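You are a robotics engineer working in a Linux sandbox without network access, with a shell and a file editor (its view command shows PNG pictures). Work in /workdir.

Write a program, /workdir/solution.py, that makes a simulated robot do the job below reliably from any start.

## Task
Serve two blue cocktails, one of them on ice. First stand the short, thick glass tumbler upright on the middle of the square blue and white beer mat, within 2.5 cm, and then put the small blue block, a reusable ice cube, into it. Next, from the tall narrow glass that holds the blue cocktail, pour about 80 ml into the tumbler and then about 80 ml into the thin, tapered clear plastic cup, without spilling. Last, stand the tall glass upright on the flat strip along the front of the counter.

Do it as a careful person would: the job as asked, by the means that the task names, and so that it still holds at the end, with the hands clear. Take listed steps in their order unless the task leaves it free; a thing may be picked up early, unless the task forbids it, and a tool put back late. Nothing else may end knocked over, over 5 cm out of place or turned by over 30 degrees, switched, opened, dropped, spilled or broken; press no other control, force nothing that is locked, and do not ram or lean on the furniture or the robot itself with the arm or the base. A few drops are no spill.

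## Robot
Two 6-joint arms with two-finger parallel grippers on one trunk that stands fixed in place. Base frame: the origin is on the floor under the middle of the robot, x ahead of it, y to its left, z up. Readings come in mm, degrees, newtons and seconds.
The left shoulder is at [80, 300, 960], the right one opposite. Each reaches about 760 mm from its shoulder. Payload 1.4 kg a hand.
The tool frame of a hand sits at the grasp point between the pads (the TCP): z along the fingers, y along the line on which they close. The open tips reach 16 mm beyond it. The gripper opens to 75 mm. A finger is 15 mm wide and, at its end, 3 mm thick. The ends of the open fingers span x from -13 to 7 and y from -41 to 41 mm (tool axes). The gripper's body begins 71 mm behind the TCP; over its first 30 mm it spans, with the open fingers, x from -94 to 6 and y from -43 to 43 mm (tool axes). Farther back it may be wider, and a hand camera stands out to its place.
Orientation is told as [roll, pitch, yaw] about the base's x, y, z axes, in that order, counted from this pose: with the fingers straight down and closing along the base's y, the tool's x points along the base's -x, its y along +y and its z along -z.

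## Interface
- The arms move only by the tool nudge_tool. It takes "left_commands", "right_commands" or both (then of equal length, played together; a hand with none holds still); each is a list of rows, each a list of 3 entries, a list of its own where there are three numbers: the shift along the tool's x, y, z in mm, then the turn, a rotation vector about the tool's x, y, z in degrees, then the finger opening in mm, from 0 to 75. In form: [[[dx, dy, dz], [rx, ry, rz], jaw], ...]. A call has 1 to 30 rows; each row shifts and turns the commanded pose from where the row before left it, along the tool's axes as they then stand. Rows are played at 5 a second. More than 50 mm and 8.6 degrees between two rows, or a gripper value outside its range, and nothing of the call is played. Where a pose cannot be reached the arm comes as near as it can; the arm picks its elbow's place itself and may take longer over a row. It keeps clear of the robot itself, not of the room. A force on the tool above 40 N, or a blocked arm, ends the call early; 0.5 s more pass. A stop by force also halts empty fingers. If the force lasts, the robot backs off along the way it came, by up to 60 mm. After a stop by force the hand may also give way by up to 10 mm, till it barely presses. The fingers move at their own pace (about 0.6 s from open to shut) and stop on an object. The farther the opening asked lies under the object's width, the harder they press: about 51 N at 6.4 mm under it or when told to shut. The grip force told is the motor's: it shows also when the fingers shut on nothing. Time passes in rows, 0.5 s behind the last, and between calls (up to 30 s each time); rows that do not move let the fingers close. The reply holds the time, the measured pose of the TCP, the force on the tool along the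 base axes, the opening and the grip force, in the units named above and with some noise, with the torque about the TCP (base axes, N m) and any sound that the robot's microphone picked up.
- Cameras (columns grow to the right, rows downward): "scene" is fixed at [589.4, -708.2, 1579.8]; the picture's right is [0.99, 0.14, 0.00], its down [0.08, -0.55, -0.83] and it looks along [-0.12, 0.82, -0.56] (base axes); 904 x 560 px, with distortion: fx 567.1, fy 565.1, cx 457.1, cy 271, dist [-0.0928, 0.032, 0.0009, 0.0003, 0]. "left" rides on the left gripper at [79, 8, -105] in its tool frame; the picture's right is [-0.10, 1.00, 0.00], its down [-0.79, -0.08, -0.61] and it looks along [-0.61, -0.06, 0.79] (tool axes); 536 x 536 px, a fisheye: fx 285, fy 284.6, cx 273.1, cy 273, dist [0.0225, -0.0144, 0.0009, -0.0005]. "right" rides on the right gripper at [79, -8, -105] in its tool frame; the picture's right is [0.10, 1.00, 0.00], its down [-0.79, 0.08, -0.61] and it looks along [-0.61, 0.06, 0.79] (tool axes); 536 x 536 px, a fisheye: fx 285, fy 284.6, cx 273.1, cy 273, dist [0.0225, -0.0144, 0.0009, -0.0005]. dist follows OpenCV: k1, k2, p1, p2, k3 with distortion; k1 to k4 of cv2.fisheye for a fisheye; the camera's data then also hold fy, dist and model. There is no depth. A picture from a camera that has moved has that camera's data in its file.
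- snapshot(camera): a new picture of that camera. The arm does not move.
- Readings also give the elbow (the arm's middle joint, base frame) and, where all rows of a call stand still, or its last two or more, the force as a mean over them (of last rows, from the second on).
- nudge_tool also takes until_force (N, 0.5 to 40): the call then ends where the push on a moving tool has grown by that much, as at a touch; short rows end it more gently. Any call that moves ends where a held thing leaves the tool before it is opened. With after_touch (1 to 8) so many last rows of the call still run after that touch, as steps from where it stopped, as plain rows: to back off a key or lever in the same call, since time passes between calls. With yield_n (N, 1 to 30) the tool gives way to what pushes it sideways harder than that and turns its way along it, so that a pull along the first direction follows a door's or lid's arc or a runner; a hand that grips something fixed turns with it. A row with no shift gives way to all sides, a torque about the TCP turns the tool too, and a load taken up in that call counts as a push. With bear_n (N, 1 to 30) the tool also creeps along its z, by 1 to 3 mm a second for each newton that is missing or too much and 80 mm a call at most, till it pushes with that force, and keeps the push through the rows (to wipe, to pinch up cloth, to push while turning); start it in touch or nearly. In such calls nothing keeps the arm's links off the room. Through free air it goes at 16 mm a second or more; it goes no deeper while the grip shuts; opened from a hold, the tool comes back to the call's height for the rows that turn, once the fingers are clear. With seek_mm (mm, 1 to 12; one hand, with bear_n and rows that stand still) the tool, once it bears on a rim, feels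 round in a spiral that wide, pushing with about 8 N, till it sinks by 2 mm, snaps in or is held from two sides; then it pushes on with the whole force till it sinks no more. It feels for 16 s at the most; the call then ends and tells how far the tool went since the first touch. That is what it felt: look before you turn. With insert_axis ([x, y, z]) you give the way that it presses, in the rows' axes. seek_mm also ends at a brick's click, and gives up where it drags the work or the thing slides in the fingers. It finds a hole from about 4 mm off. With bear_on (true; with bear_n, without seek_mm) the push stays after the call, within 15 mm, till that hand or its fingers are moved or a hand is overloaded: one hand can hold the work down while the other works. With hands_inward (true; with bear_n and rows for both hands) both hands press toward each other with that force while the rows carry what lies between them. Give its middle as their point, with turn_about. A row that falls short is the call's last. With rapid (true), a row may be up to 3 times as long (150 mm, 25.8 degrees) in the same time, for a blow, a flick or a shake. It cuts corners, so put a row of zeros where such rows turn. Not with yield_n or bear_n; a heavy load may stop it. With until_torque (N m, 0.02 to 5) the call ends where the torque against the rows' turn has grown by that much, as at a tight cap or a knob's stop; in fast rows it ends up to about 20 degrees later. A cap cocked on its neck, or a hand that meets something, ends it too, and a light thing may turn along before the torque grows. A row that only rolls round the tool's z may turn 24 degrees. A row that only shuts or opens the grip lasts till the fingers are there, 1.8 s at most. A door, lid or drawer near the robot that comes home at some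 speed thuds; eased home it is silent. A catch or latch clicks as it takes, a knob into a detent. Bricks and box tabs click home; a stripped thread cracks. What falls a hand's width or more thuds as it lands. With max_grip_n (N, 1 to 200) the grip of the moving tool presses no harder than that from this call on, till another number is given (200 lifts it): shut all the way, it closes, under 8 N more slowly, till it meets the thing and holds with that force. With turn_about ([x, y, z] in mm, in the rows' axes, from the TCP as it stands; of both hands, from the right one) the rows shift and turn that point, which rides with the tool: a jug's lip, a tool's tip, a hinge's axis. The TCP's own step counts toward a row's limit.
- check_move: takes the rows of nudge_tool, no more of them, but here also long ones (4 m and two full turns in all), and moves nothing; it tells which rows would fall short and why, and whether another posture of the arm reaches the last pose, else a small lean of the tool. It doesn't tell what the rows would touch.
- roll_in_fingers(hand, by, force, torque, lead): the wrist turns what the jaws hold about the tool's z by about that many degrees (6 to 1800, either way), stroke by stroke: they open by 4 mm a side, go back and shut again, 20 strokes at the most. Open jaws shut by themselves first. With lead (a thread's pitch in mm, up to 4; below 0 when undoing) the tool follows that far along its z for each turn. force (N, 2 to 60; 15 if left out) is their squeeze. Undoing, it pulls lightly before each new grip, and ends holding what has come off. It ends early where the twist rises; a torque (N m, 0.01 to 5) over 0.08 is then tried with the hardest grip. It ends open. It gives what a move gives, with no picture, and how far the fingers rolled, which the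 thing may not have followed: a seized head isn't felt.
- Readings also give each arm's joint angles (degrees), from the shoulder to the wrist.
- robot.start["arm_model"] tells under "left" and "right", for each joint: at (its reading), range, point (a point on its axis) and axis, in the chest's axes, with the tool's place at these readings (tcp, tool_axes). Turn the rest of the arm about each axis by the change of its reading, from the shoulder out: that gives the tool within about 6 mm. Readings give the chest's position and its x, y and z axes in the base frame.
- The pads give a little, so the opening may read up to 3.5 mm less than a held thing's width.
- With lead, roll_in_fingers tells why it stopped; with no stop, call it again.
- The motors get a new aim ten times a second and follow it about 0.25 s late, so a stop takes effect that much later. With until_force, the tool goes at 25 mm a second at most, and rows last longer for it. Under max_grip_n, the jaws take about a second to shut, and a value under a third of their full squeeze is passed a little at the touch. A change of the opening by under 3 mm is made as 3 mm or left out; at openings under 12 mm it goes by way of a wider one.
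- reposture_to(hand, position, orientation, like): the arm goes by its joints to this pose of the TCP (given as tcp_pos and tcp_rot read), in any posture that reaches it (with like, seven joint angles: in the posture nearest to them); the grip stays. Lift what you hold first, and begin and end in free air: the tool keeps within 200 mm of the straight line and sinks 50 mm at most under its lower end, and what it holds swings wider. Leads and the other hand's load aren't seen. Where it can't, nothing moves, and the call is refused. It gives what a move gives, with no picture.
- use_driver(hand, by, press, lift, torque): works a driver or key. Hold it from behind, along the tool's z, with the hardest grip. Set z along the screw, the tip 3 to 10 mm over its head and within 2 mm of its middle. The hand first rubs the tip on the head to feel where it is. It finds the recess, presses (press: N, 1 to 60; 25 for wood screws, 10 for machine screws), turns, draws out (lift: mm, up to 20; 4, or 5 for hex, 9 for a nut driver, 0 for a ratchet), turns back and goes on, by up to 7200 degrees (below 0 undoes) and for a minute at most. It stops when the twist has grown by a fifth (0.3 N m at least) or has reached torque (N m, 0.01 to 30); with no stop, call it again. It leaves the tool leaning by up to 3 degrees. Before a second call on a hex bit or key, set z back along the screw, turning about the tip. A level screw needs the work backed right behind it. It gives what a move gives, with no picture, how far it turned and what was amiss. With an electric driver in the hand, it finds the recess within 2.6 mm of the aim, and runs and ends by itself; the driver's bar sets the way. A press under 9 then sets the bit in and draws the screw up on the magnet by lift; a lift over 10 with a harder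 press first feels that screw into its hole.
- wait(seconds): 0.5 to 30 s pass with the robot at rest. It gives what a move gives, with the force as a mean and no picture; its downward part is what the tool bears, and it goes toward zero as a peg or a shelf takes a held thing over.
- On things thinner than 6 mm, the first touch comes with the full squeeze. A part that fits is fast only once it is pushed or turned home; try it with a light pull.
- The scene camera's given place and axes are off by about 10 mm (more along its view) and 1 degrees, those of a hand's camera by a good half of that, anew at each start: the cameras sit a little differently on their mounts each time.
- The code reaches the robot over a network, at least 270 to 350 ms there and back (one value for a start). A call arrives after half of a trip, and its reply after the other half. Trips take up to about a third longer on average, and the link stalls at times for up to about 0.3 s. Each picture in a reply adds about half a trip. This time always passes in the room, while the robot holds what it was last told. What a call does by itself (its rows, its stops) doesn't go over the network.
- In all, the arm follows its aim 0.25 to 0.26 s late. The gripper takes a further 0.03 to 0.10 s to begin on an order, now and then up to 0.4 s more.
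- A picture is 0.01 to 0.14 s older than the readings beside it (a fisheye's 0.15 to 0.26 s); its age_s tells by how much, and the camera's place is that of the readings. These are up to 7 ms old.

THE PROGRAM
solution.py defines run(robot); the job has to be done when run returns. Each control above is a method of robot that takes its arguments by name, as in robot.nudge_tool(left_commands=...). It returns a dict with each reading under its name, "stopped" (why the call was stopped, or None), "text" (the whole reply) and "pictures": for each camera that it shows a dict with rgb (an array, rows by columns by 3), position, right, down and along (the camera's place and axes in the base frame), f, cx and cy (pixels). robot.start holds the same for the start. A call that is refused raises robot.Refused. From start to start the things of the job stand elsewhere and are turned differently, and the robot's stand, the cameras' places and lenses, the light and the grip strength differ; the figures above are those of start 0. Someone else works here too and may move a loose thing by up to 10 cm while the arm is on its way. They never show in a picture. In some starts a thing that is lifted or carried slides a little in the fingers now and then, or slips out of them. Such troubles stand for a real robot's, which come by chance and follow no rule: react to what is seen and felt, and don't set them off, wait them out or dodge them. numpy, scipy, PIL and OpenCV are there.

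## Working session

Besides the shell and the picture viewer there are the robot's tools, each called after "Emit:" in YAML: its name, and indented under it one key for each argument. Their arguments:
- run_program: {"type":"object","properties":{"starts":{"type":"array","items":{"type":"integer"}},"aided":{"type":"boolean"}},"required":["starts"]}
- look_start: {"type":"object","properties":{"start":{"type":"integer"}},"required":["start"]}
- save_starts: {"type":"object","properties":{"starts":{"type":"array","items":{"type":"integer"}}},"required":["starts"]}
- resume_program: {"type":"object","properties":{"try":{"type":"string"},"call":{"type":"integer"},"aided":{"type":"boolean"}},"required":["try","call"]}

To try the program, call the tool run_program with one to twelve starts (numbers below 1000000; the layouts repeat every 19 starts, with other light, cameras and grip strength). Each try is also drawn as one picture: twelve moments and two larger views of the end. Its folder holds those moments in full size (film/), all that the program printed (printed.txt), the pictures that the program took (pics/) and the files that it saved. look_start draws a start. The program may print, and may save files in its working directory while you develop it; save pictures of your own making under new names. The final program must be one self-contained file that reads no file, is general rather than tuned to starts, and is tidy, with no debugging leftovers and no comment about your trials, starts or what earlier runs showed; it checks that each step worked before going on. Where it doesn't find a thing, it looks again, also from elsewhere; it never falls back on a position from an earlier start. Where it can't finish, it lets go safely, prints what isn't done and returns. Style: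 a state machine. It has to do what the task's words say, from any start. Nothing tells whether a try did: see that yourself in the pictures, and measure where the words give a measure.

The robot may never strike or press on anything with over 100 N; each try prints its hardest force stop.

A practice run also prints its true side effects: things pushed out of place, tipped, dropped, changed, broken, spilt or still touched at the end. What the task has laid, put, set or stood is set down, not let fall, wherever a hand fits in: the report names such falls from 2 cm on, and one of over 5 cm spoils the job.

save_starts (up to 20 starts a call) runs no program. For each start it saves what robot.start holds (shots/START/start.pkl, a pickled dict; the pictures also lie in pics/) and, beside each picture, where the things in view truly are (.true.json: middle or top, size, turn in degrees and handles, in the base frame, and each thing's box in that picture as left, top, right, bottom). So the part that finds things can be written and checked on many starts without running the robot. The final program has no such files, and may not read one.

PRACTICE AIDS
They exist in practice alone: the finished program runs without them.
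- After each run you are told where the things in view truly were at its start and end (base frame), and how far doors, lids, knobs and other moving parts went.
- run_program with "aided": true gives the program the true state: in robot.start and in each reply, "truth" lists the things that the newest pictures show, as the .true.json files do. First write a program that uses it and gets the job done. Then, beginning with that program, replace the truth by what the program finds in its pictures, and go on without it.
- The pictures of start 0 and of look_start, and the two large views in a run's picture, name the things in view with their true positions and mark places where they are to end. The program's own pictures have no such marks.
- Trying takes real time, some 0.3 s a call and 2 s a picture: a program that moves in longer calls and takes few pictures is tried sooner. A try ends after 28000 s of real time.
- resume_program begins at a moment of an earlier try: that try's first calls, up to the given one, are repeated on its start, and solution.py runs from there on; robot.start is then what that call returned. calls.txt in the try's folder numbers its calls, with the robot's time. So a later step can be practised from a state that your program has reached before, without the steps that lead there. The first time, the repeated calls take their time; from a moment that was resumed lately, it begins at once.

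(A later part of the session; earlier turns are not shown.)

```bash
cd /workdir && dev/notes.sh 'holds tumbler|seat tumbler' runs/013_* runs/012_* | grep -v '###' | cut -c1-110 | head -90
```

```text
#95 t261 seat tumbler 0.71 shift [-0.2 -3.3 -2.1] slid 3.9 lean [0. -0. 0.]
#97 t265 holds tumbler left pitch 52.0 az 20 width 6.6 6.6 foot [64.5 34.2 54.3] offsets [-1.5 0.7 -0.5 1.7 -4
#101 t274 seat tumbler 0.67 shift [-4.2 -1.6 9.5] slid 9.9 lean [0. -0. 0.]
#30 t60 seat tumbler 0.63 shift [1.7 -6.7 -4.6] slid 8.3 lean [0. -0. 0.]
#32 t64 holds tumbler right pitch 60.0 az 6 width 8.8 8.3 foot [71.3 30.8 42.9] offsets [-0.1 0.7 -0.1 2.2 -1.
#36 t71 seat tumbler 0.70 shift [-0.4 0.9 1.5] slid 6.7 lean [0. -0. 0.]
#28 t53 seat tumbler 0.66 shift [1.6 4.9 -1.8] slid 5.5 lean [0. -0. 0.]
#28 t53 holds tumbler right pitch 52.0 az 28 width 7.3 7.0 foot [64.3 -32.6 55. ] offsets [0.6 0.3 -0.2 0.1 1.
#32 t64 seat tumbler 0.51 shift [-8.2 1.8 8.3] slid 11.5 lean [0. -0. 0.]
#28 t57 seat tumbler 0.77 shift [-1.8 -4.7 0.5] slid 5.1 lean [0. -0. 0.]
#30 t61 holds tumbler right pitch 60.0 az 35 width 8.0 6.6 foot [70.9 32.8 48.5] offsets [-0.5 -0.3 -0.1 1.2 -
#34 t70 seat tumbler 0.72 shift [0.3 -0.3 0.2] slid 5.3 lean [0. -0. 0.]
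#28 t56 seat tumbler 0.73 shift [-0.5 -3.4 -0.9] slid 3.5 lean [0. -0. 0.]
#29 t59 holds tumbler right pitch 52.0 az 19 width 7.0 6.8 foot [63.2 34.1 55.7] offsets [-0.4 0.2 0. 1.7 0.7 
#33 t67 seat tumbler 0.68 shift [0.2 -0.4 -0.7] slid 4.1 lean [0. -0. 0.]
#31 t60 seat tumbler 0.68 shift [-0.2 -2.2 -0.8] slid 2.4 lean [0. -0. 0.]
#31 t60 holds tumbler left pitch 45.0 az 15 width 6.2 5.9 foot [55.2 35.3 62.9] offsets [-0.2 -0.3 0.2 1. -1.1
#35 t68 seat tumbler 0.67 shift [-0.1 -0. 0.9] slid 2.3 lean [0. -0. 0.]
#30 t66 seat tumbler 0.72 shift [0.9 5.6 -1.9] slid 6.0 lean [0. -0. 0.]
#32 t70 holds tumbler right pitch 52.0 az 44 width 6.4 6.2 foot [66.7 -31.9 58. ] offsets [-0.5 0.1 -0.1 -0.2 
#36 t78 seat tumbler 0.65 shift [-0.8 0.1 2.1] slid 5.8 lean [0. -0. 0.]
#27 t56 seat tumbler 0.71 shift [-0.1 -3. -0.9] slid 3.1 lean [0. -0. 0.]
#29 t60 holds tumbler right pitch 52.0 az 16 width 6.1 6.1 foot [65.3 34.5 56.6] offsets [0.5 0.7 -0.3 -0.3 0.
#33 t66 seat tumbler 0.72 shift [0.1 -0.3 0.4] slid 3.2 lean [0. -0. 0.]
#30 t62 seat tumbler 0.68 shift [0.3 -3.8 0.3] slid 3.9 lean [0. -0. 0.]
#30 t62 holds tumbler left pitch 52.0 az -14 width 6.9 6.8 foot [64.8 33.7 56.4] offsets [-0.4 0.3 -0. 0.9 -1.
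#34 t69 seat tumbler 0.66 shift [-0.6 -0. 2. ] slid 4.5 lean [0. -0. 0.]
#30 t61 seat tumbler 0.78 shift [1. 2.4 0.7] slid 2.7 lean [0. -0. 0.]
#32 t64 holds tumbler left pitch 45.0 az 3 width 5.6 5.6 foot [57.3 -35.1 64.2] offsets [-0.9 0.2 0.5 2.5 -2.7
#51 t92 seat tumbler 0.71 shift [0.9 -4.9 1.6] slid 5.2 lean [0. -0. 0.]
#52 t95 holds tumbler left pitch 45.0 az -28 width 6.2 6.0 foot [57.4 32.6 65.7] offsets [-1. 0.2 0.6 2.8 -2.2
#56 t100 seat tumbler 0.68 shift [-0.1 -0. 0.8] slid 5.5 lean [0. -0. 0.]
#48 t92 seat tumbler 0.68 shift [0.8 -3.1 -0.8] slid 3.3 lean [0. -0. 0.]
#48 t92 holds tumbler left pitch 52.0 az 20 width 6.3 6.3 foot [64.5 34.4 55.6] offsets [0.5 -0.1 -0.1 -0.3 0.
#52 t101 seat tumbler 0.69 shift [-0. 0.1 0.2] slid 3.2 lean [0. -0. 0.]
#31 t64 seat tumbler 0.68 shift [-0.4 -1.1 -1.5] slid 1.9 lean [0. -0. 0.]
#33 t68 holds tumbler right pitch 45.0 az 6 width 5.5 5.5 foot [56.8 36.4 62.2] offsets [-0.5 0.3 0.3 3.1 1. -
#51 t96 seat tumbler 0.79 shift [0.8 -0.4 -0.5] slid 1.0 lean [0. 0. -0.]
#51 t96 holds tumbler right pitch 25.0 az 13 width 4.8 4.8 foot [32. 37.1 78.6] offsets [0. 0.4 0.3 3. 1.1 -0.
#55 t103 seat tumbler 0.78 shift [-0.1 -0.1 0.5] slid 0.9 lean [0. 0. -0.]
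#31 t64 seat tumbler 0.70 shift [1.8 4.5 -1.1] slid 4.9 lean [0. -0. 0.]
#33 t68 holds tumbler left pitch 52.0 az 0 width 6.6 6.5 foot [63.6 -33. 55.4] offsets [0. -0. 0. 0. -0.2 -2.1
#37 t73 seat tumbler 0.69 shift [0.1 0. -0.3] slid 5.1 lean [0. -0. 0.]
#46 t94 seat tumbler 0.67 shift [0.7 3.8 1.6] slid 4.2 lean [0. -0. 0.]
#46 t94 holds tumbler left pitch 45.0 az 18 width 5.8 5.5 foot [57.6 -33.7 65.6] offsets [0.7 -0.5 -0.1 -1. 3.
#50 t101 seat tumbler 0.70 shift [-0.3 -0.3 1. ] slid 4.4 lean [0. -0. 0.]
#37 t78 seat tumbler 0.72 shift [3.3 -5.2 2.7] slid 6.7 lean [0. -0. 0.]
#39 t82 holds tumbler right pitch 45.0 az 15 width 5.3 5.3 foot [60.2 32.3 66.2] offsets [-0.2 0.5 -0.3 -0.1 -
#43 t87 seat tumbler 0.66 shift [0.2 0.1 0.9] slid 7.1 lean [0. -0. 0.]
#26 t51 seat tumbler 0.71 shift [2. -4.3 -1.8] slid 5.1 lean [0. -0. 0.]
#27 t53 holds tumbler left pitch 52.0 az 9 width 7.7 7.3 foot [64.2 33.2 54.5] offsets [-0.2 -0.3 0.2 0.1 -0.4
#31 t60 seat tumbler 0.70 shift [-0.1 0.2 0.4] slid 4.8 lean [0. -0. 0.]
#32 t67 seat tumbler 0.69 shift [0.9 3.6 -1.6] slid 4.1 lean [0. -0. 0.]
#32 t67 holds tumbler left pitch 52.0 az 24 width 6.6 6.2 foot [64.9 -33.9 55.3] offsets [0. -0.3 0.2 -0.2 -1.
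#36 t74 seat tumbler 0.71 shift [-0. 0.6 -0.5] slid 4.8 lean [0. -0. 0.]
#29 t56 seat tumbler 0.68 shift [-0.6 -0.4 0.6] slid 1.0 lean [0. -0. 0.]
#30 t58 holds tumbler right pitch 45.0 az 19 width 5.4 5.4 foot [57.9 37.1 65.1] offsets [-0.3 0.5 0.4 3.3 -0.
#34 t64 seat tumbler 0.65 shift [0.7 -0.6 -0.9] slid 1.1 lean [0. -0. 0.]
#32 t64 seat tumbler 0.66 shift [2.1 6.3 -2.2] slid 7.0 lean [0. -0. 0.]
#33 t67 holds tumbler left pitch 60.0 az 19 width 7.5 7.1 foot [74.7 -31.2 47.1] offsets [0.3 -0.1 0.1 1.8 -0.
#37 t75 seat tumbler 0.66 shift [0.2 0.5 -0.4] slid 7.7 lean [0. -0. 0.]
#33 t66 seat tumbler 0.63 shift [3.6 5.6 -0.2] slid 6.7 lean [0. -0. 0.]
#34 t68 holds tumbler left pitch 60.0 az 11 width 7.3 6.7 foot [74.4 -31.9 47.2] offsets [0.5 -1.1 0.5 -4.5 -0
#38 t76 seat tumbler 0.66 shift [-3.6 -1.8 11.6] slid 12.0 lean [0. -0. 0.]
```

```bash
cd /workdir && dev/notes.sh 'search|SETBACK|cup|==' runs/013_start2014 | head -70 | cut -c1-150; cat dev/tcup7.py
```

```text
### runs/013_start2014
#0 t0 == prepare
#4 t7 == survey
#5 t7 -- search glass
#7 t13 -- search tumbler
#10 t20 -- search mat
#12 t24 -- search cup
#15 t34 miss right cup span 510
#18 t43 miss left cup span 510
#20 t48 miss left cup span 510
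#22 t54 miss left cup span 510
#24 t65 miss left cup span 510
#27 t77 miss right cup span 510
#30 t86 miss left cup span 510
#33 t95 miss right cup span 510
#35 t100 miss right cup span 510
#38 t111 miss left cup span 510
#41 t119 miss right cup span 510
#44 t126 miss left cup span 510
#44 t126 SETBACK the cup can't be found
#44 t126 == recover
#45 t130 == survey
#46 t130 -- search cup
#49 t138 miss right cup span 510
#52 t148 miss left cup span 510
#54 t153 miss left cup span 510
#56 t158 miss left cup span 510
#57 t158 miss left cup span 510
#60 t174 miss right cup span 510
#63 t183 miss left cup span 510
#66 t191 miss right cup span 510
#68 t197 miss right cup span 510
#71 t207 miss left cup span 510
#74 t215 miss right cup span 510
#77 t223 miss left cup span 510
#77 t223 SETBACK the cup can't be found
#77 t223 == recover
#78 t226 == survey
#79 t226 -- search cup
#82 t234 saw right cup score 0.87 z 0.0 tilt [0.3 -1.2] d 254 map-true [2.1 -0.3]
#82 t234 == take_tumbler
#97 t265 == place_tumbler
#109 t289 == take_cube
#124 t314 == lower_cube
#137 t339 == check_ice
#139 t341 == take_glass
#153 t373 == aim_pour
#155 t378 == gauge_glass
#159 t387 GAUGE V 205.4 {'tumbler': 0.0, 'cup': 0.0} lag 1.80
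#159 t387 == tip_glass
#165 t410 == gauge_glass
#166 t410 GAUGE V 169.2 {'tumbler': (36.28), 'cup': 0.0} lag 2.21
#166 t410 == aim_pour
#168 t415 == gauge_glass
#170 t419 GAUGE V 167.2 {'tumbler': (38.22), 'cup': 0.0} lag 2.21
#170 t419 == tip_glass
#176 t441 == gauge_glass
#177 t441 GAUGE V 123.7 {'tumbler': (81.76), 'cup': 0.0} lag 1.67
#177 t441 == aim_pour
#177 t441 -- inspect cup
#179 t449 saw right cup score 0.89 z -3.1 tilt [-0.6 0.4] d 281 map-true [4.7 0.6]
#179 t449 == gauge_glass
#181 t454 GAUGE V 126.2 {'tumbler': (81.76), 'cup': 0.0} lag 1.67
#181 t454 == tip_glass
#187 t478 == gauge_glass
#188 t478 GAUGE V 66.9 {'tumbler': (81.76), 'cup': (59.28)} lag 0.87
#188 t478 == aim_pour
#188 t478 -- inspect cup
#190 t483 saw right cup score 0.68 z -4.1 tilt [-0.8 -0.1] d 336 map-true [5.5 -1.4]
#190 t483 == gauge_glass
from runv import *
m=module(); ims=[]; run='runs/'+sys.argv[1]
for r,h,v,T in replay(m,run,lambda r:r['call']=='snapshot' and r['kw']['camera']!='scene' and 'search' in r['tag']):
    if 'plastic cup' not in T: continue
    p=tplace(T['plastic cup']); px=v.project(p[None,:3]+75*m.UP)
    d=v.position-p[:3]-75*m.UP
    if not v.sees(px)[0] or np.linalg.norm(d)>450: continue
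    S=m.find(v,m.CUP,m.around(p,40),m.CUP.lifts,30,p)
    S2=m.find(v,m.CUP,m.around(p+[40,30,0,0],130),m.CUP.lifts,30)
    print(r['n'],h.name,'d %.0f slope %.0f'%(np.linalg.norm(d),np.degrees(np.arcsin(d[2]/np.linalg.norm(d)))),px.round(),[('%.2f'%s.score,(s.place-p)[:3].round()) for s in S[:1]],[('%.2f'%s.score,(s.place-p)[:3].round()) for s in S2[:2]])
    im=big(v,1); 
    if S: dots(im,drawn(m,m.CUP,v,S[0].place,S[0].tilt)[1][::6],1,r=.8)
    ims.append(label(im[::-1,::-1],r['n']))
ims=ims[:6]; ims+=[0*ims[0]]*(-len(ims)%3)
cv2.imwrite('/tmp/a.png',np.vstack([np.hstack(ims[i:i+3]) for i in range(0,len(ims),3)])[...,::-1])
```

```bash
cd /workdir && dev/notes.sh 'GAUGE|level|TIP|seat glass' runs/013_start2028 runs/013_start2016 | cut -c1-170; cat src/i_level.py
```

```text
### runs/013_start2028
#129 t228 seat glass 0.95 shift [-1.3 -0.4 -5.2] slid 5.4 lean [0.2 -1.2 0. ]
#134 t240 seat glass 0.98 shift [-0.4 0.1 0.2] slid 5.3 lean [0.1 -1.1 0. ]
#134 t240 level (197.86, 0.82) bounds (120, 320) expected None
#136 t244 seat glass 0.98 shift [-0.1 -0.1 -0. ] slid 5.4 lean [0.2 -1.1 0. ]
#136 t244 level (197.86, 0.75) bounds (120, 320) expected None
#136 t244 GAUGE V 197.9 {'tumbler': 0.0, 'cup': 0.0} lag 1.80
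#142 t267 TIP had 71.50 plan -68.0 28.93
#143 t267 seat glass 0.98 shift [-0. 0.1 0.1] slid 5.3 lean [0.1 -1.1 0. ]
#143 t267 level (143.40, 0.72) bounds ((114.80), (209.86)) expected 142.80
#143 t267 GAUGE V 143.4 {'tumbler': (54.46), 'cup': 0.0} lag 1.86
#147 t275 seat glass 0.96 shift [0.5 -0.1 0.1] slid 5.0 lean [0.1 -1.1 0. ]
#147 t275 level (144.68, 0.75) bounds ((123.40), (163.40)) expected 143.40
#147 t275 GAUGE V 144.7 {'tumbler': (53.18), 'cup': 0.0} lag 1.86
#154 t299 TIP had 73.41 plan -68.0 28.93
#155 t299 seat glass 0.93 shift [0.3 0.1 0.3] slid 4.7 lean [0.1 -0.6 0. ]
#155 t299 level (133.19, 0.72) bounds ((98.71), (156.68)) expected 126.71
#155 t299 GAUGE V 133.2 {'tumbler': (64.66), 'cup': 0.0} lag 2.55
#159 t308 seat glass 0.97 shift [-0.5 -0.3 -0.2] slid 5.0 lean [0.3 0.9 -0. ]
#159 t308 level (131.29, 0.72) bounds ((113.19), (153.19)) expected 133.19
#159 t308 GAUGE V 131.3 {'tumbler': (66.57), 'cup': 0.0} lag 2.55
#165 t330 TIP had 75.16 plan -68.0 28.93
#166 t330 seat glass 0.90 shift [0.5 0.2 0.1] slid 4.8 lean [0.2 2.8 -0. ]
#166 t330 level (105.40, 0.73) bounds ((93.03), (143.29)) expected 121.03
#168 t334 seat glass 0.92 shift [0. 0. 0.3] slid 4.5 lean [0.2 2.9 -0. ]
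#168 t334 level (106.03, 0.80) bounds ((94.01), (143.29)) expected 122.01
#168 t334 GAUGE V 105.7 {'tumbler': (92.14), 'cup': 0.0} lag 0.82
#172 t344 seat glass 0.93 shift [0. 0.1 0. ] slid 4.5 lean [0.2 2.9 -0. ]
#172 t344 level (106.03, 0.86) bounds ((85.72), (125.72)) expected 105.72
#172 t344 GAUGE V 106.0 {'tumbler': (92.14), 'cup': 0.0} lag 0.82
#178 t367 TIP had 80.71 plan -68.0 18.06
#179 t367 seat glass 0.84 shift [4.8 -0.4 -2.2] slid 7.7 lean [0.7 3.5 -0. ]
#179 t367 level (66.92, 0.81) bounds ((28.62), (118.03)) expected 56.62
#181 t372 seat glass 0.87 shift [2.2 0.5 -3.8] slid 12.0 lean [0.3 2.1 -0. ]
#181 t372 level (68.15, 0.92) bounds ((20.86), (118.03)) expected 48.86
#181 t372 GAUGE V 67.5 {'tumbler': (92.14), 'cup': (38.49)} lag 3.07
#185 t382 seat glass 0.82 shift [3.4 0.1 -4.7] slid 17.8 lean [0.2 -0.1 0. ]
#185 t382 level (68.15, 0.81) bounds ((47.54), (87.54)) expected 67.54
#185 t382 GAUGE V 68.2 {'tumbler': (92.14), 'cup': (37.87)} lag 3.07
#191 t405 TIP had 86.45 plan -68.0 18.01
#192 t405 seat glass 0.49 shift [5.7 1.1 -8.5] slid 28.1 lean [-0.5 -3.3 0. ]
#194 t410 seat glass 0.66 shift [4.8 0.5 -9.6] slid 28.5 lean [-0.1 -4. 0. ]
#194 t410 level (65.69, 0.40) bounds ((-13.31), (80.15)) expected 14.68
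#196 t414 seat glass 0.66 shift [-0.1 -0.1 -0. ] slid 28.5 lean [-0. -3.9 0. ]
#196 t414 level (31.04, 0.36) bounds ((-12.79), (80.15)) expected 15.20
#198 t419 seat glass 0.67 shift [-0. 0.1 0.1] slid 28.4 lean [-0.1 -3.9 0. ]
#198 t419 level (34.05, 0.36) bounds ((-12.88), (80.15)) expected 15.11
#198 t419 GAUGE V 15.1 {'tumbler': (92.14), 'cup': (90.92)} lag 3.07
#201 t426 seat glass 0.64 shift [0.2 -0.3 0.2] slid 28.3 lean [0.1 -3.8 0. ]
### runs/013_start2016
#77 t148 seat glass 0.81 shift [-0.6 -0.2 -4.5] slid 4.6 lean [0.1 -1.3 0. ]
#82 t160 seat glass 0.89 shift [1.1 0.1 1.4] slid 3.1 lean [0.6 0.8 -0. ]
#82 t160 level (203.79, 0.86) bounds (120, 320) expected None
#84 t164 seat glass 0.91 shift [-0. 0.1 0.1] slid 3.0 lean [0.5 0.9 -0. ]
#84 t164 level (203.79, 0.70) bounds (120, 320) expected None
#84 t164 GAUGE V 203.8 {'tumbler': 0.0, 'cup': 0.0} lag 1.80
#91 t189 TIP had 70.24 plan -68.0 14.47
#92 t189 seat glass 0.90 shift [0.1 0.1 0.1] slid 2.9 lean [0.5 0.8 -0. ]
#92 t189 level (156.23, 0.54) bounds ((126.25), (215.79)) expected 154.25
#92 t189 GAUGE V 156.2 {'tumbler': (47.55), 'cup': 0.0} lag 2.02
#96 t199 seat glass 0.90 shift [0.1 -0.1 0.3] slid 2.7 lean [0.6 0.9 -0. ]
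#96 t199 level (157.52, 0.55) bounds ((136.23), (176.23)) expected 156.23
#96 t199 GAUGE V 157.5 {'tumbler': (46.26), 'cup': 0.0} lag 2.02
#101 t219 TIP had 74.28 plan -68.0 14.47
#102 t219 seat glass 0.89 shift [-0.1 -0.1 0. ] slid 2.6 lean [0.7 0.9 -0. ]
#102 t219 level (116.72, 0.80) bounds ((92.08), (169.52)) expected 120.08
#102 t219 GAUGE V 116.7 {'tumbler': (87.06), 'cup': 0.0} lag 1.66
#106 t230 seat glass 0.84 shift [5.7 0.3 4.4] slid 6.4 lean [0.1 5.4 -0. ]
#106 t230 level (115.46, 0.60) bounds ((96.72), (136.72)) expected 116.72
#106 t230 GAUGE V 115.5 {'tumbler': (87.06), 'cup': 0.0} lag 1.66
#112 t254 TIP had 80.01 plan 68.0 -0.17
#113 t254 seat glass 0.78 shift [0.3 -0.2 -0.1] slid 6.7 lean [0.1 5.2 -0. ]
#113 t254 level (62.01, 0.76) bounds ((34.89), (127.46)) expected 62.89
#113 t254 GAUGE V 62.0 {'tumbler': (87.06), 'cup': (53.44)} lag 1.56
#117 t265 seat glass 0.80 shift [0.1 0.1 -0.1] slid 6.8 lean [0.1 5.1 -0. ]
#117 t265 level (62.01, 0.67) bounds ((42.01), (82.01)) expected 62.01
#117 t265 GAUGE V 62.0 {'tumbler': (87.06), 'cup': (53.44)} lag 1.56
#122 t286 TIP had 83.55 plan 68.0 -0.17
#123 t286 seat glass 0.81 shift [-0. -0. 2.5] slid 7.8 lean [-0.2 6.9 0. ]
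#123 t286 level (35.26, 0.58) bounds ((14.22), (74.01)) expected 42.22
#123 t286 GAUGE V 35.3 {'tumbler': (87.06), 'cup': (80.20)} lag 0.62
#126 t292 seat glass 0.77 shift [0.1 0.2 -0.1] slid 7.8 lean [-0.3 6.8 0. ]


# ---------------------------------------------------------------- the tall glass in the fingers

GLASS_FLOOR = 13.3                                        # the thickness of its bottom
LEVELS = np.arange(GLASS_FLOOR, GLASS.height, 0.25)
BORES = np.linspace(27.45, 30.0, len(LEVELS))             # its inner radius at each level
VOLUMES = np.cumsum(np.pi * BORES ** 2) * 0.25 / 1000     # ml up to each level
BORE = 29.0


def capacity(tilts):
    """The most ml that the tall glass holds at some tilts."""
    dry = np.clip((BORES[-1] - (GLASS.height - LEVELS) / np.tan(np.radians(tilts))[..., None]) / BORES, -1, 1)
    return (np.arccos(dry) - dry * np.sqrt(1 - dry ** 2)) @ BORES ** 2 * 0.25 / 1000


def glass_weight(volume):
    return 3.2 + 0.0098 * volume


def brimming_tilt(volume):
    """The tilt at which the tall glass just holds a volume."""
    tilts = np.linspace(89, 10, 159)
    return float(np.interp(volume, capacity(tilts), tilts))


def wall(angles, heights):
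    """Points on the outside of the tall glass, which widens a little towards its rim."""
    angles, heights = np.broadcast_arrays(np.asarray(angles, float), np.asarray(heights, float))
    radii = np.interp(heights, [0, GLASS.height], [29.2, GLASS.radius])
    return radii[..., None] * heading(angles) + heights[..., None] * UP


def disc_edges(eye, height, index, normal=UP):
    """Where the near and the far edge of a disc in the tall glass show on its wall, through matter of some index."""
    span, radius = np.radians(np.linspace(-55, 55, 28)), GLASS.ring
    away, level = np.hypot(eye[..., :1], eye[..., 1:2]), eye[..., 2:]
    distances = np.sqrt(away ** 2 + radius ** 2 - 2 * away * radius * np.cos(span))
    bend = np.arcsin(away * np.sin(span) / distances / index)
    angles = bearing(eye)[..., None] + np.degrees(span)
    near, far = (height - BORE * heading(a) @ normal / normal[2] for a in (angles, angles + 180 - 2 * np.degrees(bend)))
    return wall(angles, near), wall(angles, level + (far - level) / (1 + 2 * BORE * np.cos(bend) / index / distances))


def glass_curves(eye):
    """The edges of the tall glass's floor and foot, its rim and its sides, as seen from many places."""
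    facing, half = bearing(eye)[:, None], np.degrees(np.arccos(GLASS.ring / np.hypot(eye[:, :1], eye[:, 1:2])))
    return np.stack([*disc_edges(eye, GLASS_FLOOR, 1.35), *disc_edges(eye, 0.0, 1.5),
                     GLASS.ring * heading(facing + np.linspace(50, 300, 28)) + (GLASS.height - 0.5) * UP,
                     *(wall(facing + side * half, np.linspace(3, 140, 28)) for side in (-1, 1))], 1)


class CloseUp:
    """A view, posed in tool axes, of the tall glass in or between the fingers."""

    def __init__(self, view):
        self.view = view
        logs = np.log(cv2.GaussianBlur(view.rgb, (0, 0), 0.7) + 12)
        self.tint = cv2.GaussianBlur(logs @ np.float32([-1, 0.5, 0.5]), (0, 0), 0.8)
        right, down = (cv2.Sobel(logs, -1, *order, scale=1 / 8) for order in ((1, 0), (0, 1)))
        xx, xy, yy = (cv2.GaussianBlur(part.mean(2), (0, 0), 1.2) for part in (right ** 2, right * down, down ** 2))
        self.grain = np.array([xx - yy, 2 * xy]) / (xx + yy + 0.03 ** 2)

    def follow(self, curves, foot, axes):
        """For curves on the glass: how well an edge runs along each, and how much bluer it is below than above."""
        pixels = self.view.project(posed(curves, foot, axes).astype(np.float32))
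        normals = across(np.gradient(pixels, axis=-2))
        x, y = np.moveaxis(normals, -1, 0)
        edges = sample(self.grain[0], pixels) * (x * x - y * y) + sample(self.grain[1], pixels) * 2 * x * y
        steps = sample(self.tint, pixels + 2.5 * normals) - sample(self.tint, pixels - 2.5 * normals)
        return edges.mean(-1), np.clip(steps / 0.15, -1, 1).mean(-1)

    def locate(self, load, play):
        """The load as the picture shows it, and how well. `play` is how far it may be off: see `ways`."""
        closing, upright = np.eye(3)[1], load.axes[:, 2]
        ways = np.array([upright, np.cross(closing, upright), closing])   # three shifts; turns about the last two
        mean, spread = np.zeros(5), np.diag(play ** 2)
        for count in (3000, 1500, 800, 500, 500, 500, 500):
            guesses = RANDOM.multivariate_normal(mean, spread, count)
            turns = Rotation.from_rotvec(guesses[:, 3:] @ ways[1:], degrees=True).as_matrix()
            feet, axes = turns @ load.foot + guesses[:, :3] @ ways, turns @ load.axes
            eyes = np.einsum("ni,nij->nj", self.view.position - feet, axes)
            edges, steps = self.follow(glass_curves(eyes), feet[:, None], axes[:, None])
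            scores = edges @ [0.12, 0.1, 0.13, 0.1, 0.25, 0.15, 0.15] - 0.3 * steps[:, 0]
            best = np.argsort(0.01 * np.sum((guesses / play) ** 2, 1) - scores)[:40]
            mean, spread = guesses[best].mean(0), 1.5 * np.cov(guesses[best].T) + np.diag((play / 60) ** 2)
        k = best[0]
        return load._replace(foot=feet[k], axes=axes[k]), float(scores[k])

    def volume(self, load, up, bounds, expected):
        """The ml in the glass, from the edges of the cocktail's surface, and how well these show."""
        eye, up, scores = (self.view.position - load.foot) @ load.axes, up @ load.axes, []
        possible = (VOLUMES > max(bounds[0], 17)) & (VOLUMES < max(bounds[1], 25))
        levels, volumes = LEVELS[possible], VOLUMES[possible]
        for tilts in zip(*combinations(*[(-2.4, -1.2, 0, 1.2, 2.4)] * 2)):
            curves = np.stack(disc_edges(eye, levels[:, None], 1.35, turn([*tilts, 0]) @ up), 1)
            edges, steps = self.follow(curves, load.foot, load.axes)
            scores.append(edges @ [0.6, 0.4] + steps @ [0.4, 0.1] - 0.008 * np.sum(np.square(tilts)))
        scores = np.max(scores, 0)
        surprise = 0 if expected is None else np.minimum(((volumes - expected) / 40) ** 2, 1)
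        k = np.argmax(scores + 0.004 * levels - 0.2 * surprise)   # edges behind the glass show low down only
        return float(volumes[k]), float(scores[k])


# ---------------------------------------------------------------- how a load sits in the fingers
# Each of these takes a view that is posed in tool axes, and returns the load as it shows there and how well it does.

def seat_of_glass(view, load):
    close_up = CloseUp(view)
    best, best_score = close_up.locate(load, np.array([0.7, 0.5, 0.3, 0.25, 0.5]))
    for slide in (0, 22, 44):
        guess = load._replace(foot=load.foot - slide * load.axes[:, 2])
        found, score = close_up.locate(guess, np.array([9, 4, 1.5, 1.5, 6]))
        if score > best_score + 0.04:   # edges behind the glass can mimic a small slide
            best, best_score = found, score
        if best_score > 0.7:
            break
    return best, best_score


def seat_of_tumbler(view, load):
    view = copy.copy(view)
    view.position, view.axes = (view.position - load.foot) @ load.axes, load.axes.T @ view.axes
    places = TUMBLER_FLOOR.candidates(view, around(np.zeros(2), 16), np.arange(-24, 7, 3.0), 3) + [np.zeros(4)]
    best = max((fit(view, TUMBLER_FLOOR, place) for place in places), key=lambda sighting: sighting.score)
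    return load._replace(foot=load.foot + load.axes @ best.place[:3]), best.score


def seat_of_cube(view, load):
    def pose_for(x):
        swing = turn([0, x[2], 0])
        return swing @ load.foot + [x[0], x[3], x[1]], swing @ load.axes

    x, _, score = fit_outline(view, CUBE, pose_for, np.zeros(4), np.array([8, 8, 8, 1.0]), (24, 16, 10, 4, 2, 1.5))
    foot, axes = pose_for(x)
    return load._replace(foot=foot, axes=axes), score


SEATS = {"glass": seat_of_glass, "tumbler": seat_of_tumbler, "cube": seat_of_cube}
```

```bash
cd /workdir && python3 dev/tcup7.py 013_start2014 2>&1 | cut -c1-220; cat dev/tcup8.py; python3 dev/tcupvol.py 013_start2028 013_start2016 2>&1 | tail -5 | cut -c1-200
```

```text
7 right d 388 slope 34 [[303.  93.]] [('0.34', array([-17.,  23.,   2.]))] [('0.34', array([-72.,  -0.,   1.])), ('0.34', array([-73.,  -1.,   2.]))]
12 left d 400 slope 13 [[142. 243.]] [] [('0.35', array([-85.,  59., -21.])), ('0.24', array([-115.,   64.,   -9.]))]
15 right d 290 slope 35 [[430.  61.]] [('0.67', array([ 3., -1.,  3.]))] [('0.69', array([ 3., -1.,  3.])), ('0.67', array([ 3., -1.,  3.]))]
22 left d 379 slope 19 [[ 26. 141.]] [('0.39', array([-13.,  18., -26.]))] [('0.35', array([ 27., 107., -19.])), ('0.32', array([  6., 115., -13.]))]
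33 right d 396 slope 17 [[379. 282.]] [('0.39', array([-29.,   5., -20.]))] [('0.37', array([-85.,  -3., -13.])), ('0.36', array([-83.,  -3., -14.]))]
41 right d 443 slope 20 [[408. 291.]] [] [('0.31', array([-83.,  -1.,  -9.])), ('0.30', array([-93., -35., -16.]))]
49 right d 215 slope 32 [[340.  67.]] [('0.65', array([17.,  2., -8.]))] [('0.60', array([-8., -2.,  8.])), ('0.38', array([ 16.,   3., -20.]))]
68 right d 415 slope 19 [[200. 214.]] [] [('0.21', array([-66.,  -9.,  11.]))]
74 right d 417 slope 18 [[410. 285.]] [] [('0.36', array([-78., -35.,  -5.])), ('0.29', array([-78., -17.,  -1.]))]
82 right d 204 slope 31 [[368.  75.]] [('0.88', array([ 2., -0., -1.]))] [('0.88', array([ 2., -0., -1.])), ('0.88', array([ 2., -0., -1.]))]
from runv import *
m=module(); k=int(sys.argv[1]); R=sys.argv[2:] or sorted(glob.glob('runs/01[123]*')+glob.glob('runs/009*'))[k::2]
for run in R:
  out=[]
  for r,h,v,T in replay(m,run,lambda r:r['call']=='snapshot' and r['kw']['camera']!='scene' and 'search' in r['tag'] and r['n']<150):
    if 'plastic cup' not in T: continue
    p=tplace(T['plastic cup']); t0=time.time(); P=r['next']['places']; others=P.keys()-{'cup','mat'}
    for o in others-{'cube'}:
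        ring=v.project(P[o][:3]+m.SHAPES[o].outline(None)[0]); cv2.polylines(v.usable,[np.rint(ring).astype(np.int32)],True,0,5)
    S=[s for s in m.find(v,m.CUP,m.WORK_AREA,m.CUP.lifts,30) if not any(m.flat_distance(s.place,P[o])<41+m.SHAPES[o].radius-22 for o in others)]
    g=max([s.score for s in S if m.flat_distance(s.place,p)<25],default=0); b=max([s.score for s in S if m.flat_distance(s.place,p)>=25],default=0)
    out.append('%d:%.0f/%.0f'%(r['n'],100*g,100*b)); dt=time.time()-t0
  print(run[5:],' '.join(out),'%.1fs'%dt,flush=True)
013_start2028 no view
```

```bash
cd /workdir && python3 dev/tcup8.py 0 runs/013_start* runs/012_start* 2>&1 | cut -c1-260; cat dev/tcupvol.py
```

```text
013_start2014 7:0/37 10:0/43 12:0/26 15:70/60 18:0/40 20:0/45 22:0/37 24:0/42 27:0/29 30:0/38 33:0/38 35:0/31 38:0/34 41:0/32 44:0/37 49:63/34 52:0/43 54:0/46 56:0/42 57:0/0 60:0/36 63:0/39 66:0/30 68:0/0 71:0/43 74:0/35 77:0/31 82:88/28 2.9s
013_start2015 7:0/32 10:0/51 12:0/29 15:95/0 2.6s
013_start2016 7:0/0 9:70/35 11:0/34 13:0/27 15:92/0 3.7s
013_start2018 7:0/0 10:0/43 12:0/32 15:96/68 3.2s
013_start2019 7:89/0 9:0/28 11:0/27 13:0/32 15:73/29 2.9s
013_start2021 7:0/0 10:0/33 12:0/34 14:0/35 17:87/0 3.4s
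013_start2023 7:68/0 10:0/33 12:0/27 14:0/0 17:96/0 2.7s
013_start2025 7:0/62 10:0/39 12:0/37 15:95/36 4.4s
013_start2027 7:0/37 9:84/0 11:0/27 13:0/27 15:92/62 6.3s
013_start2028 7:0/0 10:0/44 12:0/30 14:0/33 17:88/67 39:0/43 6.7s
013_start2030 7:0/37 10:0/44 12:0/30 15:95/66 35:0/34 3.7s
013_start2031 7:0/38 10:0/34 13:0/51 16:0/31 19:87/0 40:0/36 3.2s
012_start1003 7:0/38 10:0/25 12:0/45 15:93/63 2.3s
012_start1017 7:0/46 10:0/33 12:0/42 15:66/38 17:0/35 18:0/39 20:58/31 23:0/32 26:0/30 28:0/53 30:0/35 32:91/41 2.8s
012_start1029 7:0/40 9:0/44 11:0/31 13:0/37 15:66/39 17:0/0 20:0/48 23:91/31 3.3s
012_start12 7:0/31 10:0/0 13:79/43 1.9s
012_start15 7:0/31 10:0/37 12:0/31 14:0/38 17:89/63 2.7s
012_start18 7:0/38 9:0/31 11:0/36 13:0/42 15:88/0 4.6s
012_start6 7:0/54 10:0/37 12:0/29 14:0/42 17:74/37 4.4s
012_start8 7:0/37 10:0/47 12:0/35 14:0/31 16:0/52 19:102/72 3.7s
from runv import *
m=module(); ims=[]
for run in sys.argv[1:]:
    log=pickle.load(open('runs/'+run+'/log.pkl','rb')); last=max(r['n'] for r in log if 'tip_glass' in r['tag']); best=None
    for r,h,v,T in replay(m,'runs/'+run,lambda r:r['call']=='snapshot' and r['kw']['camera']!='scene' and r['n']>last):
        p=r['next']['places']['cup']; px=v.project(p[:3]+m.CUP.hull()); d=np.linalg.norm(v.position-p[:3])
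        S=m.find(v,m.CUP,m.around(p,20),m.CUP.lifts,30,p) if v.sees(px).mean()>.8 else []
        if S and S[0].score>.6 and (best is None or d<best[0]): best=d,v,S[0],r['n']
    if not best: print(run,'no view'); continue
    d,v,s,n=best; top=s.place[:3]+75*m.UP; fr=m.turn([*s.tilt,0])
    # a virtual level camera aimed at the cup's axis
    fwd=m.unit(top-37*m.UP-v.position); right=m.unit(np.cross(fwd,m.UP)); upv=np.cross(right,fwd); dist=np.linalg.norm(top-37*m.UP-v.position)
    a,b=np.meshgrid(np.arange(-50,50,.25),np.arange(60,-60,-.25)); P=top-37*m.UP+a[...,None]*right+b[...,None]*upv
    px=v.project(P).astype(np.float32); im=np.clip(cv2.remap(v.rgb,px,None,cv2.INTER_CUBIC),0,255).astype(np.uint8)
    def to(W):
        q=W-v.position; q=q*dist/(q@fwd)[:,None]; return np.stack([(q@right+50)*4,(60-q@upv)*4],1)
    for z,col in ((0,(255,0,0)),(20,(0,255,0)),(30,(255,255,0)),(75,(255,0,0))):
        rad=np.interp(z,[0,75],[float(os.environ.get('RB',28)),40]); dots(im,to(top+(rad*m.heading(np.arange(24)*15.)+(z-75)*m.UP)@fr.T),1,col,1)
    E=open('runs/'+run+'/notes.txt').read().split('END')[-1].split('cup')[1]; import re
    ims.append(label(im,'%s #%d d%.0f cup %s'%(run,n,d,re.findall(r'\d+\.\d',E)[0])))
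c=min(len(ims),4); ims+=[0*ims[0]]*(-len(ims)%c)
cv2.imwrite('/tmp/a.png',np.vstack([np.hstack(ims[i:i+c]) for i in range(0,len(ims),c)])[...,::-1])
```

```bash
cd /workdir && cat dev/fake.py | cut -c1-200; grep -n "spot" dev/fuzz.py
```

```text
"""kinematic dry run without pictures: perception replaced by the truth"""
import sys; sys.path.insert(0,'/workdir/dev')
from truepose import *
from scipy.spatial.transform import Rotation as Ro
def dry(s,rng=None,verbose=False):
    m=module(); d,T=shot(s); TR={n:tplace(T[NM[n]]) for n in m.SHAPES}
    if rng is not None:
        for _ in range(100):
            n=rng.choice(['mat','cube','glass','tumbler']); p=TR[n]+np.r_[rng.uniform(30,100)*m.heading(rng.uniform(0,360)),rng.uniform(0,90)]
            if TR['cup'][0]-295<p[0]<TR['cup'][0]-75 and all(m.flat_distance(p,TR[o])>m.SHAPES[n].radius+m.SHAPES[o].radius+15 for o in TR if o!=n): TR[n]=p; break
    class R:
        Refused=KeyError; start=d; t=0; pics=0; hold=0
        def __init__(s): s.r=dict(d); s.P={h:(np.array(d[h+'_tcp_pos']),Ro.from_euler('xyz',d[h+'_tcp_rot'],degrees=True).as_matrix()@m.FINGERS_DOWN) for h in('left','right')}
        def nudge_tool(s,**kw):
            (k,rows),=[(k,v) for k,v in kw.items() if k.endswith('commands')]; h=k[:-9]; p,A=s.P[h]; assert 1<=len(rows)<=30
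            H=J.crew.hands[h=='right']
            for a,b,w in rows:
                assert np.linalg.norm(a)<50 and np.linalg.norm(b)<8.6,(a,b); p=p+A@a; A=A@m.turn(b)
                e=H.arm.ease(H.arm.posture(p,A)[0])
                if e<-3: print('   ease',s_,round(e,1),p)
            s.P[h]=p,A; s.t+=len(rows)*.2+.8; s.r=dict(s.r,stopped=None,time=s.t)
            if H.load: p,A=H.arm.pose(H.arm.posture(p,A)[0]+H.arm.give(p,A,H.weight,H.centre))
            s.r[h+'_tcp_pos']=p; s.r[h+'_tcp_rot']=Ro.from_matrix(A@m.FINGERS_DOWN).as_euler('xyz',degrees=True)
            if w<1:
                if not H.load: n=min(('tumbler','cube','glass'),key=lambda n:np.linalg.norm(J.world.top(n)-p) if n in J.world.places else 1e9); s.hold={'tumbler':4,'cube':43,'glass':61}[n]
                w=s.hold
            s.r[h+'_grip_width']=w; return s.r
        def wait(s,seconds): s.t+=seconds; return s.r
    s_=s; r=R(); J=m.Job(r); W=J.world; states=[]
    def see(n):
        W.put(n,W.places.get(n,TR[n]),5)
    def glance(c):
        r.pics+=1
        for n in TR:
            if n!='cup' and n not in W.confirmed: see(n)
    def observe(c,wanted=None):
        r.pics+=1; f=set(); p,A=c.hand.pose()
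        for n in list(W.places):
            a,b,e=c.planner.sights(c.hand,p[None],A[None],n,W.places[n])
            if n==wanted or a>.6 and b<450 and e>m.SHAPES[n].lowest_view: f.add(n); see(n)
            if n==wanted and verbose: print('   look',n,a,b,e)
        W.confirmed|=f; return None,f
    m.Crew.glance=glance; m.Crew.observe=observe; m.Hand.calibrate=lambda h:True; m.Hand.look=lambda h:None
    m.Shape.candidates=lambda sh,*a:[TR[n] for n in TR if m.SHAPES[n] is sh]; m.Cube.candidates=m.Shape.candidates
    m.Crew.spot=lambda c,v,n,*a:(see(n),True)[1]
    V=[200]; m.Crew.find_seat=lambda *a:True; m.Hand.in_tool_axes=lambda *a:None
    class CU:
        def __init__(s,v): pass
        def locate(s,l,*a): return l,1
        def volume(s,l,*a):
            if J.tipped is not None: V[0]=min(V[0],m.capacity(l.tilt(J.tipped)-2.5))
            return V[0],1
    m.CloseUp=CU; m.fit=lambda *a:m.Sighting(0,0,0,1)
    def ice(j): j.iced=True; return j.choose()
    m.Job.check_ice=ice; SB=[]; rec=m.Job.recover
    m.Job.recover=lambda j:(SB.append(1),rec(j))[1]
    mv=m.Hand.move
    def mv2(h,*a,**k):
        mv(h,*a,**k); r.r[h.name+'_tcp_pos']=h.aim[0]; r.r[h.name+'_tcp_rot']=Ro.from_matrix(h.aim[1]@m.FINGERS_DOWN).as_euler('xyz',degrees=True)
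    m.Hand.move=mv2
    pick=m.Crew.pick
    def pick2(c,n,o): pick(c,n,o); states.append('%s:%s%d'%(n,c.hand.name[0],c.hand.load.pitch))
    m.Crew.pick=pick2
    room=m.Job.room_for_fingers
    def room2(j,pose,o):
        x=room(j,pose,o); states.append('fall %d'%((pose[0]+pose[1]@j.crew.hand.load.foot)[2]-x-916)); return x
    m.Job.room_for_fingers=room2
    t0=time.time(); J.run(); print(s,'t %.0f pics %d cpu %.1f'%(r.t,r.pics,time.time()-t0),states,'setbacks',len(SB),{k:round(v) for k,v in J.served.items()},{n:TR[n][:2].round().tolist() for n in TR}
if __name__=='__main__':
    seed=int(sys.argv[1])
    for s in [int(a) for a in sys.argv[2:]] or range(19): dry(s,np.random.default_rng(seed*100+s) if seed else None,len(sys.argv)>2)
41:    def spot(c,v,n,region,*a):
44:    m.Crew.spot=spot; m.Hand.calibrate=lambda h:True; m.Hand.look=lambda h:h.blank; m.SceneCamera.look=lambda s:None
```

```bash
cd /workdir && cp -r src /tmp/src_013 && python3 - <<'EOF'
import re
p='src/j_crew.py'; s=open(p).read()
old=s[s.index("    def spot(self"):s.index("    def update(self")]
new='''    def sightings(self, view, name, region, expected=None):
        """Where a thing may show in a region of a view, the likeliest first, but not where another one stands."""
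        places, shape, clean = self.world.places, SHAPES[name], copy.copy(view)
        others = places.keys() - {name, "mat"}
        clean.usable = view.usable.copy()
        for other in others - {"cube"}:
            ring = view.project(places[other][:3] + SHAPES[other].outline(None)[0])
            cv2.polylines(clean.usable, [np.rint(ring).astype(np.int32)], True, 0, 5)
            if name == "mat":
                clean.hide(view.project(places[other][:3] + 0.9 * SHAPES[other].hull()), 0)

        def has_room(place):
            return all(flat_distance(place, places[k]) > shape.radius + SHAPES[k].radius - 22 for k in others)

        lifts, leeway = (shape.lifts, 30) if view.fisheye else ((0,), 55 if shape.height < 50 else 35)
        return [sighting for sighting in find(clean, shape, region, lifts, leeway, expected)
                if name == "mat" or has_room(sighting.place)]

    def accept(self, view, name, sightings, least):
        """Enters the first sighting on the map that shows well enough and can be true. Returns whether one did."""
        return any(sighting.score >= least and self.world.absorb(view, name, sighting) for sighting in sightings)

    def spot(self, view, name, region, least, expected=None):
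        return self.accept(view, name, self.sightings(view, name, region, expected), least)

'''
s=s.replace(old,new)
old=s[s.index("    def search(self"):s.index("    # -- taking and setting down")]
new='''    def search(self, name, scene):
        """Looks for a thing from above: where the map has it, where the scene camera suggests, then all over."""
        shape, world, looked = SHAPES[name], self.world, []
        level = COUNTER + shape.foot
        guesses = [world.places[name].copy()] if name in world.places else []
        guesses += shape.candidates(scene, WORK_AREA, np.array([level]), 3)
        guesses += list(np.stack(combinations((690, 480), (-200, 0, 200, -400, 400), [level], [0]), 1))
        for guess in guesses:
            if all(flat_distance(guess, done) > 70 for done in looked):
                looked.append(guess)
                if self.look_for(name, guess):
                    world.confirmed.add(name)
                    return
        raise Setback(f"the {name} can't be found")

    def look_for(self, name, guess):
        """Looks towards a place, and again from elsewhere while a thing shows faintly. Returns whether it is found."""
        for higher in (0, 50, 50):
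            options = [(*self.planner.vantage(hand, name, guess, raised(hand.aim, higher)), hand)
                       for hand in ([self.hand] if self.hand.load else self.hands)]
            pose, cost, hand = min(options, key=lambda option: option[1] + (option[2] is not self.hand))
            if cost == np.inf:
                break
            self.use(hand)
            self.go(pose)
            view, found = self.observe()
            if name in found:
                return True
            self.world.forget(name)
            sightings = self.sightings(view, name, WORK_AREA)
            if self.accept(view, name, sightings, self.CLEAR):
                return True
            if not sightings or sightings[0].score < self.FAINT:
                break
            guess = np.r_[sightings[0].place[:2], guess[2], sightings[0].place[3]]
        return False

'''
s=s.replace(old,new)
open(p,'w').write(s)

p='src/f_hand.py'; s=open(p).read()
old=s[s.index("    def lost_load"):s.index("    def error(self")]
new='''    def lost_load(self):
        return bool(self.load) and self.width() < SHUT

    def holds_badly(self):
        load = self.load
        return np.linalg.norm(load.foot - load.seat) > 18 or abs(self.width() - load.width) > min(0.3 * load.width, 4)

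'''
s=s.replace(old,new)
s=s.replace('''# ---------------------------------------------------------------- hands

''','''# ---------------------------------------------------------------- hands

SHUT = 0.8   # fingers that read less than this hold nothing


''')
open(p,'w').write(s)
p='src/j_crew.py'; s=open(p).read()
s=s.replace('"tumbler": (0.8, 14.0)','"tumbler": (SHUT, 14.0)')
open(p,'w').write(s)
EOF
sed -n 1,12p src/f_hand.py; sed -n 25,75p dev/fuzz.py | cut -c1-220
```

```text
# ---------------------------------------------------------------- hands

SHUT = 0.8   # fingers that read less than this hold nothing


def blend(poses, marks, at):
    """Poses in between a list of poses that are reached at the given marks."""
    positions, axes = (np.array(part) for part in zip(*poses))
    leg = np.clip(np.searchsorted(marks, at) - 1, 0, len(poses) - 2)
    share = ((at - marks[leg]) / (marks[leg + 1] - marks[leg]))[:, None]
            s.P[h]=p,A; s.t+=len(rows)*.2+.8; s.r=dict(s.r,stopped=stop,time=s.t)
            if H.load: p,A=H.arm.pose(H.arm.posture(p,A)[0]+H.arm.give(p,A,H.weight,H.centre))
            s.r[h+'_tcp_pos']=p; s.r[h+'_tcp_rot']=Ro.from_matrix(A@m.FINGERS_DOWN).as_euler('xyz',degrees=True)
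            if w<1 and s.r[h+'_grip_width']>20 and not S['held']:
                n=min(('tumbler','cube','glass'),key=lambda n:np.linalg.norm(TR[n][:3]+(m.SHAPES[n].height-10-50*(n=='glass'))*m.UP-p))
                if m.flat_distance(TR[n],p)<55 and not chance(.05,'miss'): S['held']=n; s.hold={'tumbler':6,'cube':43,'glass':61}[n]
            elif S['held'] and H is J.crew.hand and (w>1 or (H.pose()[0][2]<1030 or S['held']=='cube') and chance(.03,'slip '+S['held'])): drop(H)
            s.r[h+'_grip_width']=s.hold if S['held'] and H is J.crew.hand else w
            if not S['held'] and chance(.01,'moved'):
                for _ in range(100):
                    n=rng.choice(['mat','cube','glass','tumbler']); q=TR[n]+np.r_[rng.uniform(30,100)*m.heading(rng.uniform(0,360)),0]
                    if n=='mat' and m.flat_distance(TR[n],TR['tumbler'])<60 or m.flat_distance(TR[n],p)<130: continue
                    if TR['cup'][0]-295<q[0]<TR['cup'][0]-75 and all(m.flat_distance(q,TR[o])>m.SHAPES[n].radius+m.SHAPES[o].radius+15 for o in TR if o!=n): TR[n]=q; ev[-1]+=' '+n; break
            return s.r
        def wait(s,seconds): s.t+=seconds; return s.r
    r=R(); J=m.Job(r); W=J.world
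    def spot(c,v,n,region,*a):
        if n==S['held'] or n=='cube' and S['iced'] or not np.all((region[0]<TR[n][:2])&(TR[n][:2]<region[1])) or rng.random()<.3*P: return False
        W.put(n,TR[n],5); return True
    m.Crew.spot=spot; m.Hand.calibrate=lambda h:True; m.Hand.look=lambda h:h.blank; m.SceneCamera.look=lambda s:None
    m.Shape.candidates=lambda sh,*a:[TR[n] for n in TR if m.SHAPES[n] is sh]; m.Cube.candidates=m.Shape.candidates
    def seat(c,v):
        if chance(.03,'slid '+c.hand.load.name) and c.hand.load.name=='glass': c.hand.load=c.hand.load._replace(foot=c.hand.load.foot-rng.uniform(5,30)*c.hand.load.axes[:,2])
        return rng.random()>.2*P
    m.Crew.find_seat=seat
    class CU:
        def __init__(s,v): pass
        def locate(s,l,*a): return l,float(m.flat_distance(TR['glass'],W.places['glass'])<15)
        def volume(s,l,*a): return S['V']+rng.normal()*2,float(rng.random()>.2*P)
    m.CloseUp=CU; m.fit=lambda *a:m.Sighting(0,0,0,1); m.sample=lambda *a:np.full(27,float(S['iced'])); m.View.project=lambda v,p:np.full(p.shape[:-1]+(2,),260.)
    mv=m.Hand.move
    def mv2(h,*a,**k):
        try: mv(h,*a,**k)
        finally:
            if S['held']=='glass' and h.load:
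                v=min(S['V'],m.capacity(max(h.load.tilt(h.aim[1])-2.5,1)))
                if v<S['V']: S['got'][J.pour.target]+=S['V']-v; S['V']=v
        r.r[h.name+'_tcp_pos']=h.aim[0]; r.r[h.name+'_tcp_rot']=Ro.from_matrix(h.aim[1]@m.FINGERS_DOWN).as_euler('xyz',degrees=True)
    m.Hand.move=mv2; steps=[]
    for n in 'prepare survey take_tumbler place_tumbler take_cube lower_cube check_ice take_glass aim_pour gauge_glass tip_glass stand_glass finish recover give_up'.split():
        setattr(m.Job,n,(lambda f,n:lambda j:(steps.append(n),print(n,*([round(S['V']),round(j.volume or 0),round(j.lag,1)] if n in('tip_glass','stand_glass') else [])),f(j))[2])(getattr(m.Job,n),n))
    out=io.StringIO()
    try:
        with contextlib.redirect_stdout(out): J.run()
    except Exception: print(s,seed,'CRASH',traceback.format_exc().splitlines()[-1],steps[-4:],ev[-3:],[l.split()[-1] for l in traceback.format_exc().splitlines() if 'built' in l])
    else:
        ok=S['iced'] and not S['held'] and m.flat_distance(TR['tumbler'],TR['mat'])<25 and all(68<v<95 for v in S['got'].values()) and 'Not done' not in out.getvalue()
        if not ok: print(s,seed,'FAIL',len(steps),S['iced'],S['held'],'%.0f'%m.flat_distance(TR['tumbler'],TR['mat']),{k:round(v) for k,v in S['got'].items()},'events',len(ev),'setbacks',out.getvalue().count('Setback'),[
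    if os.environ.get('V'): print(out.getvalue().replace('\n','; ')[-700:],ev,{n:TR[n].round() for n in TR})
if __name__=='__main__':
    for seed in range(int(sys.argv[1]),int(sys.argv[2])): dry(seed%19,seed,float(os.environ.get('P',.6)))
```

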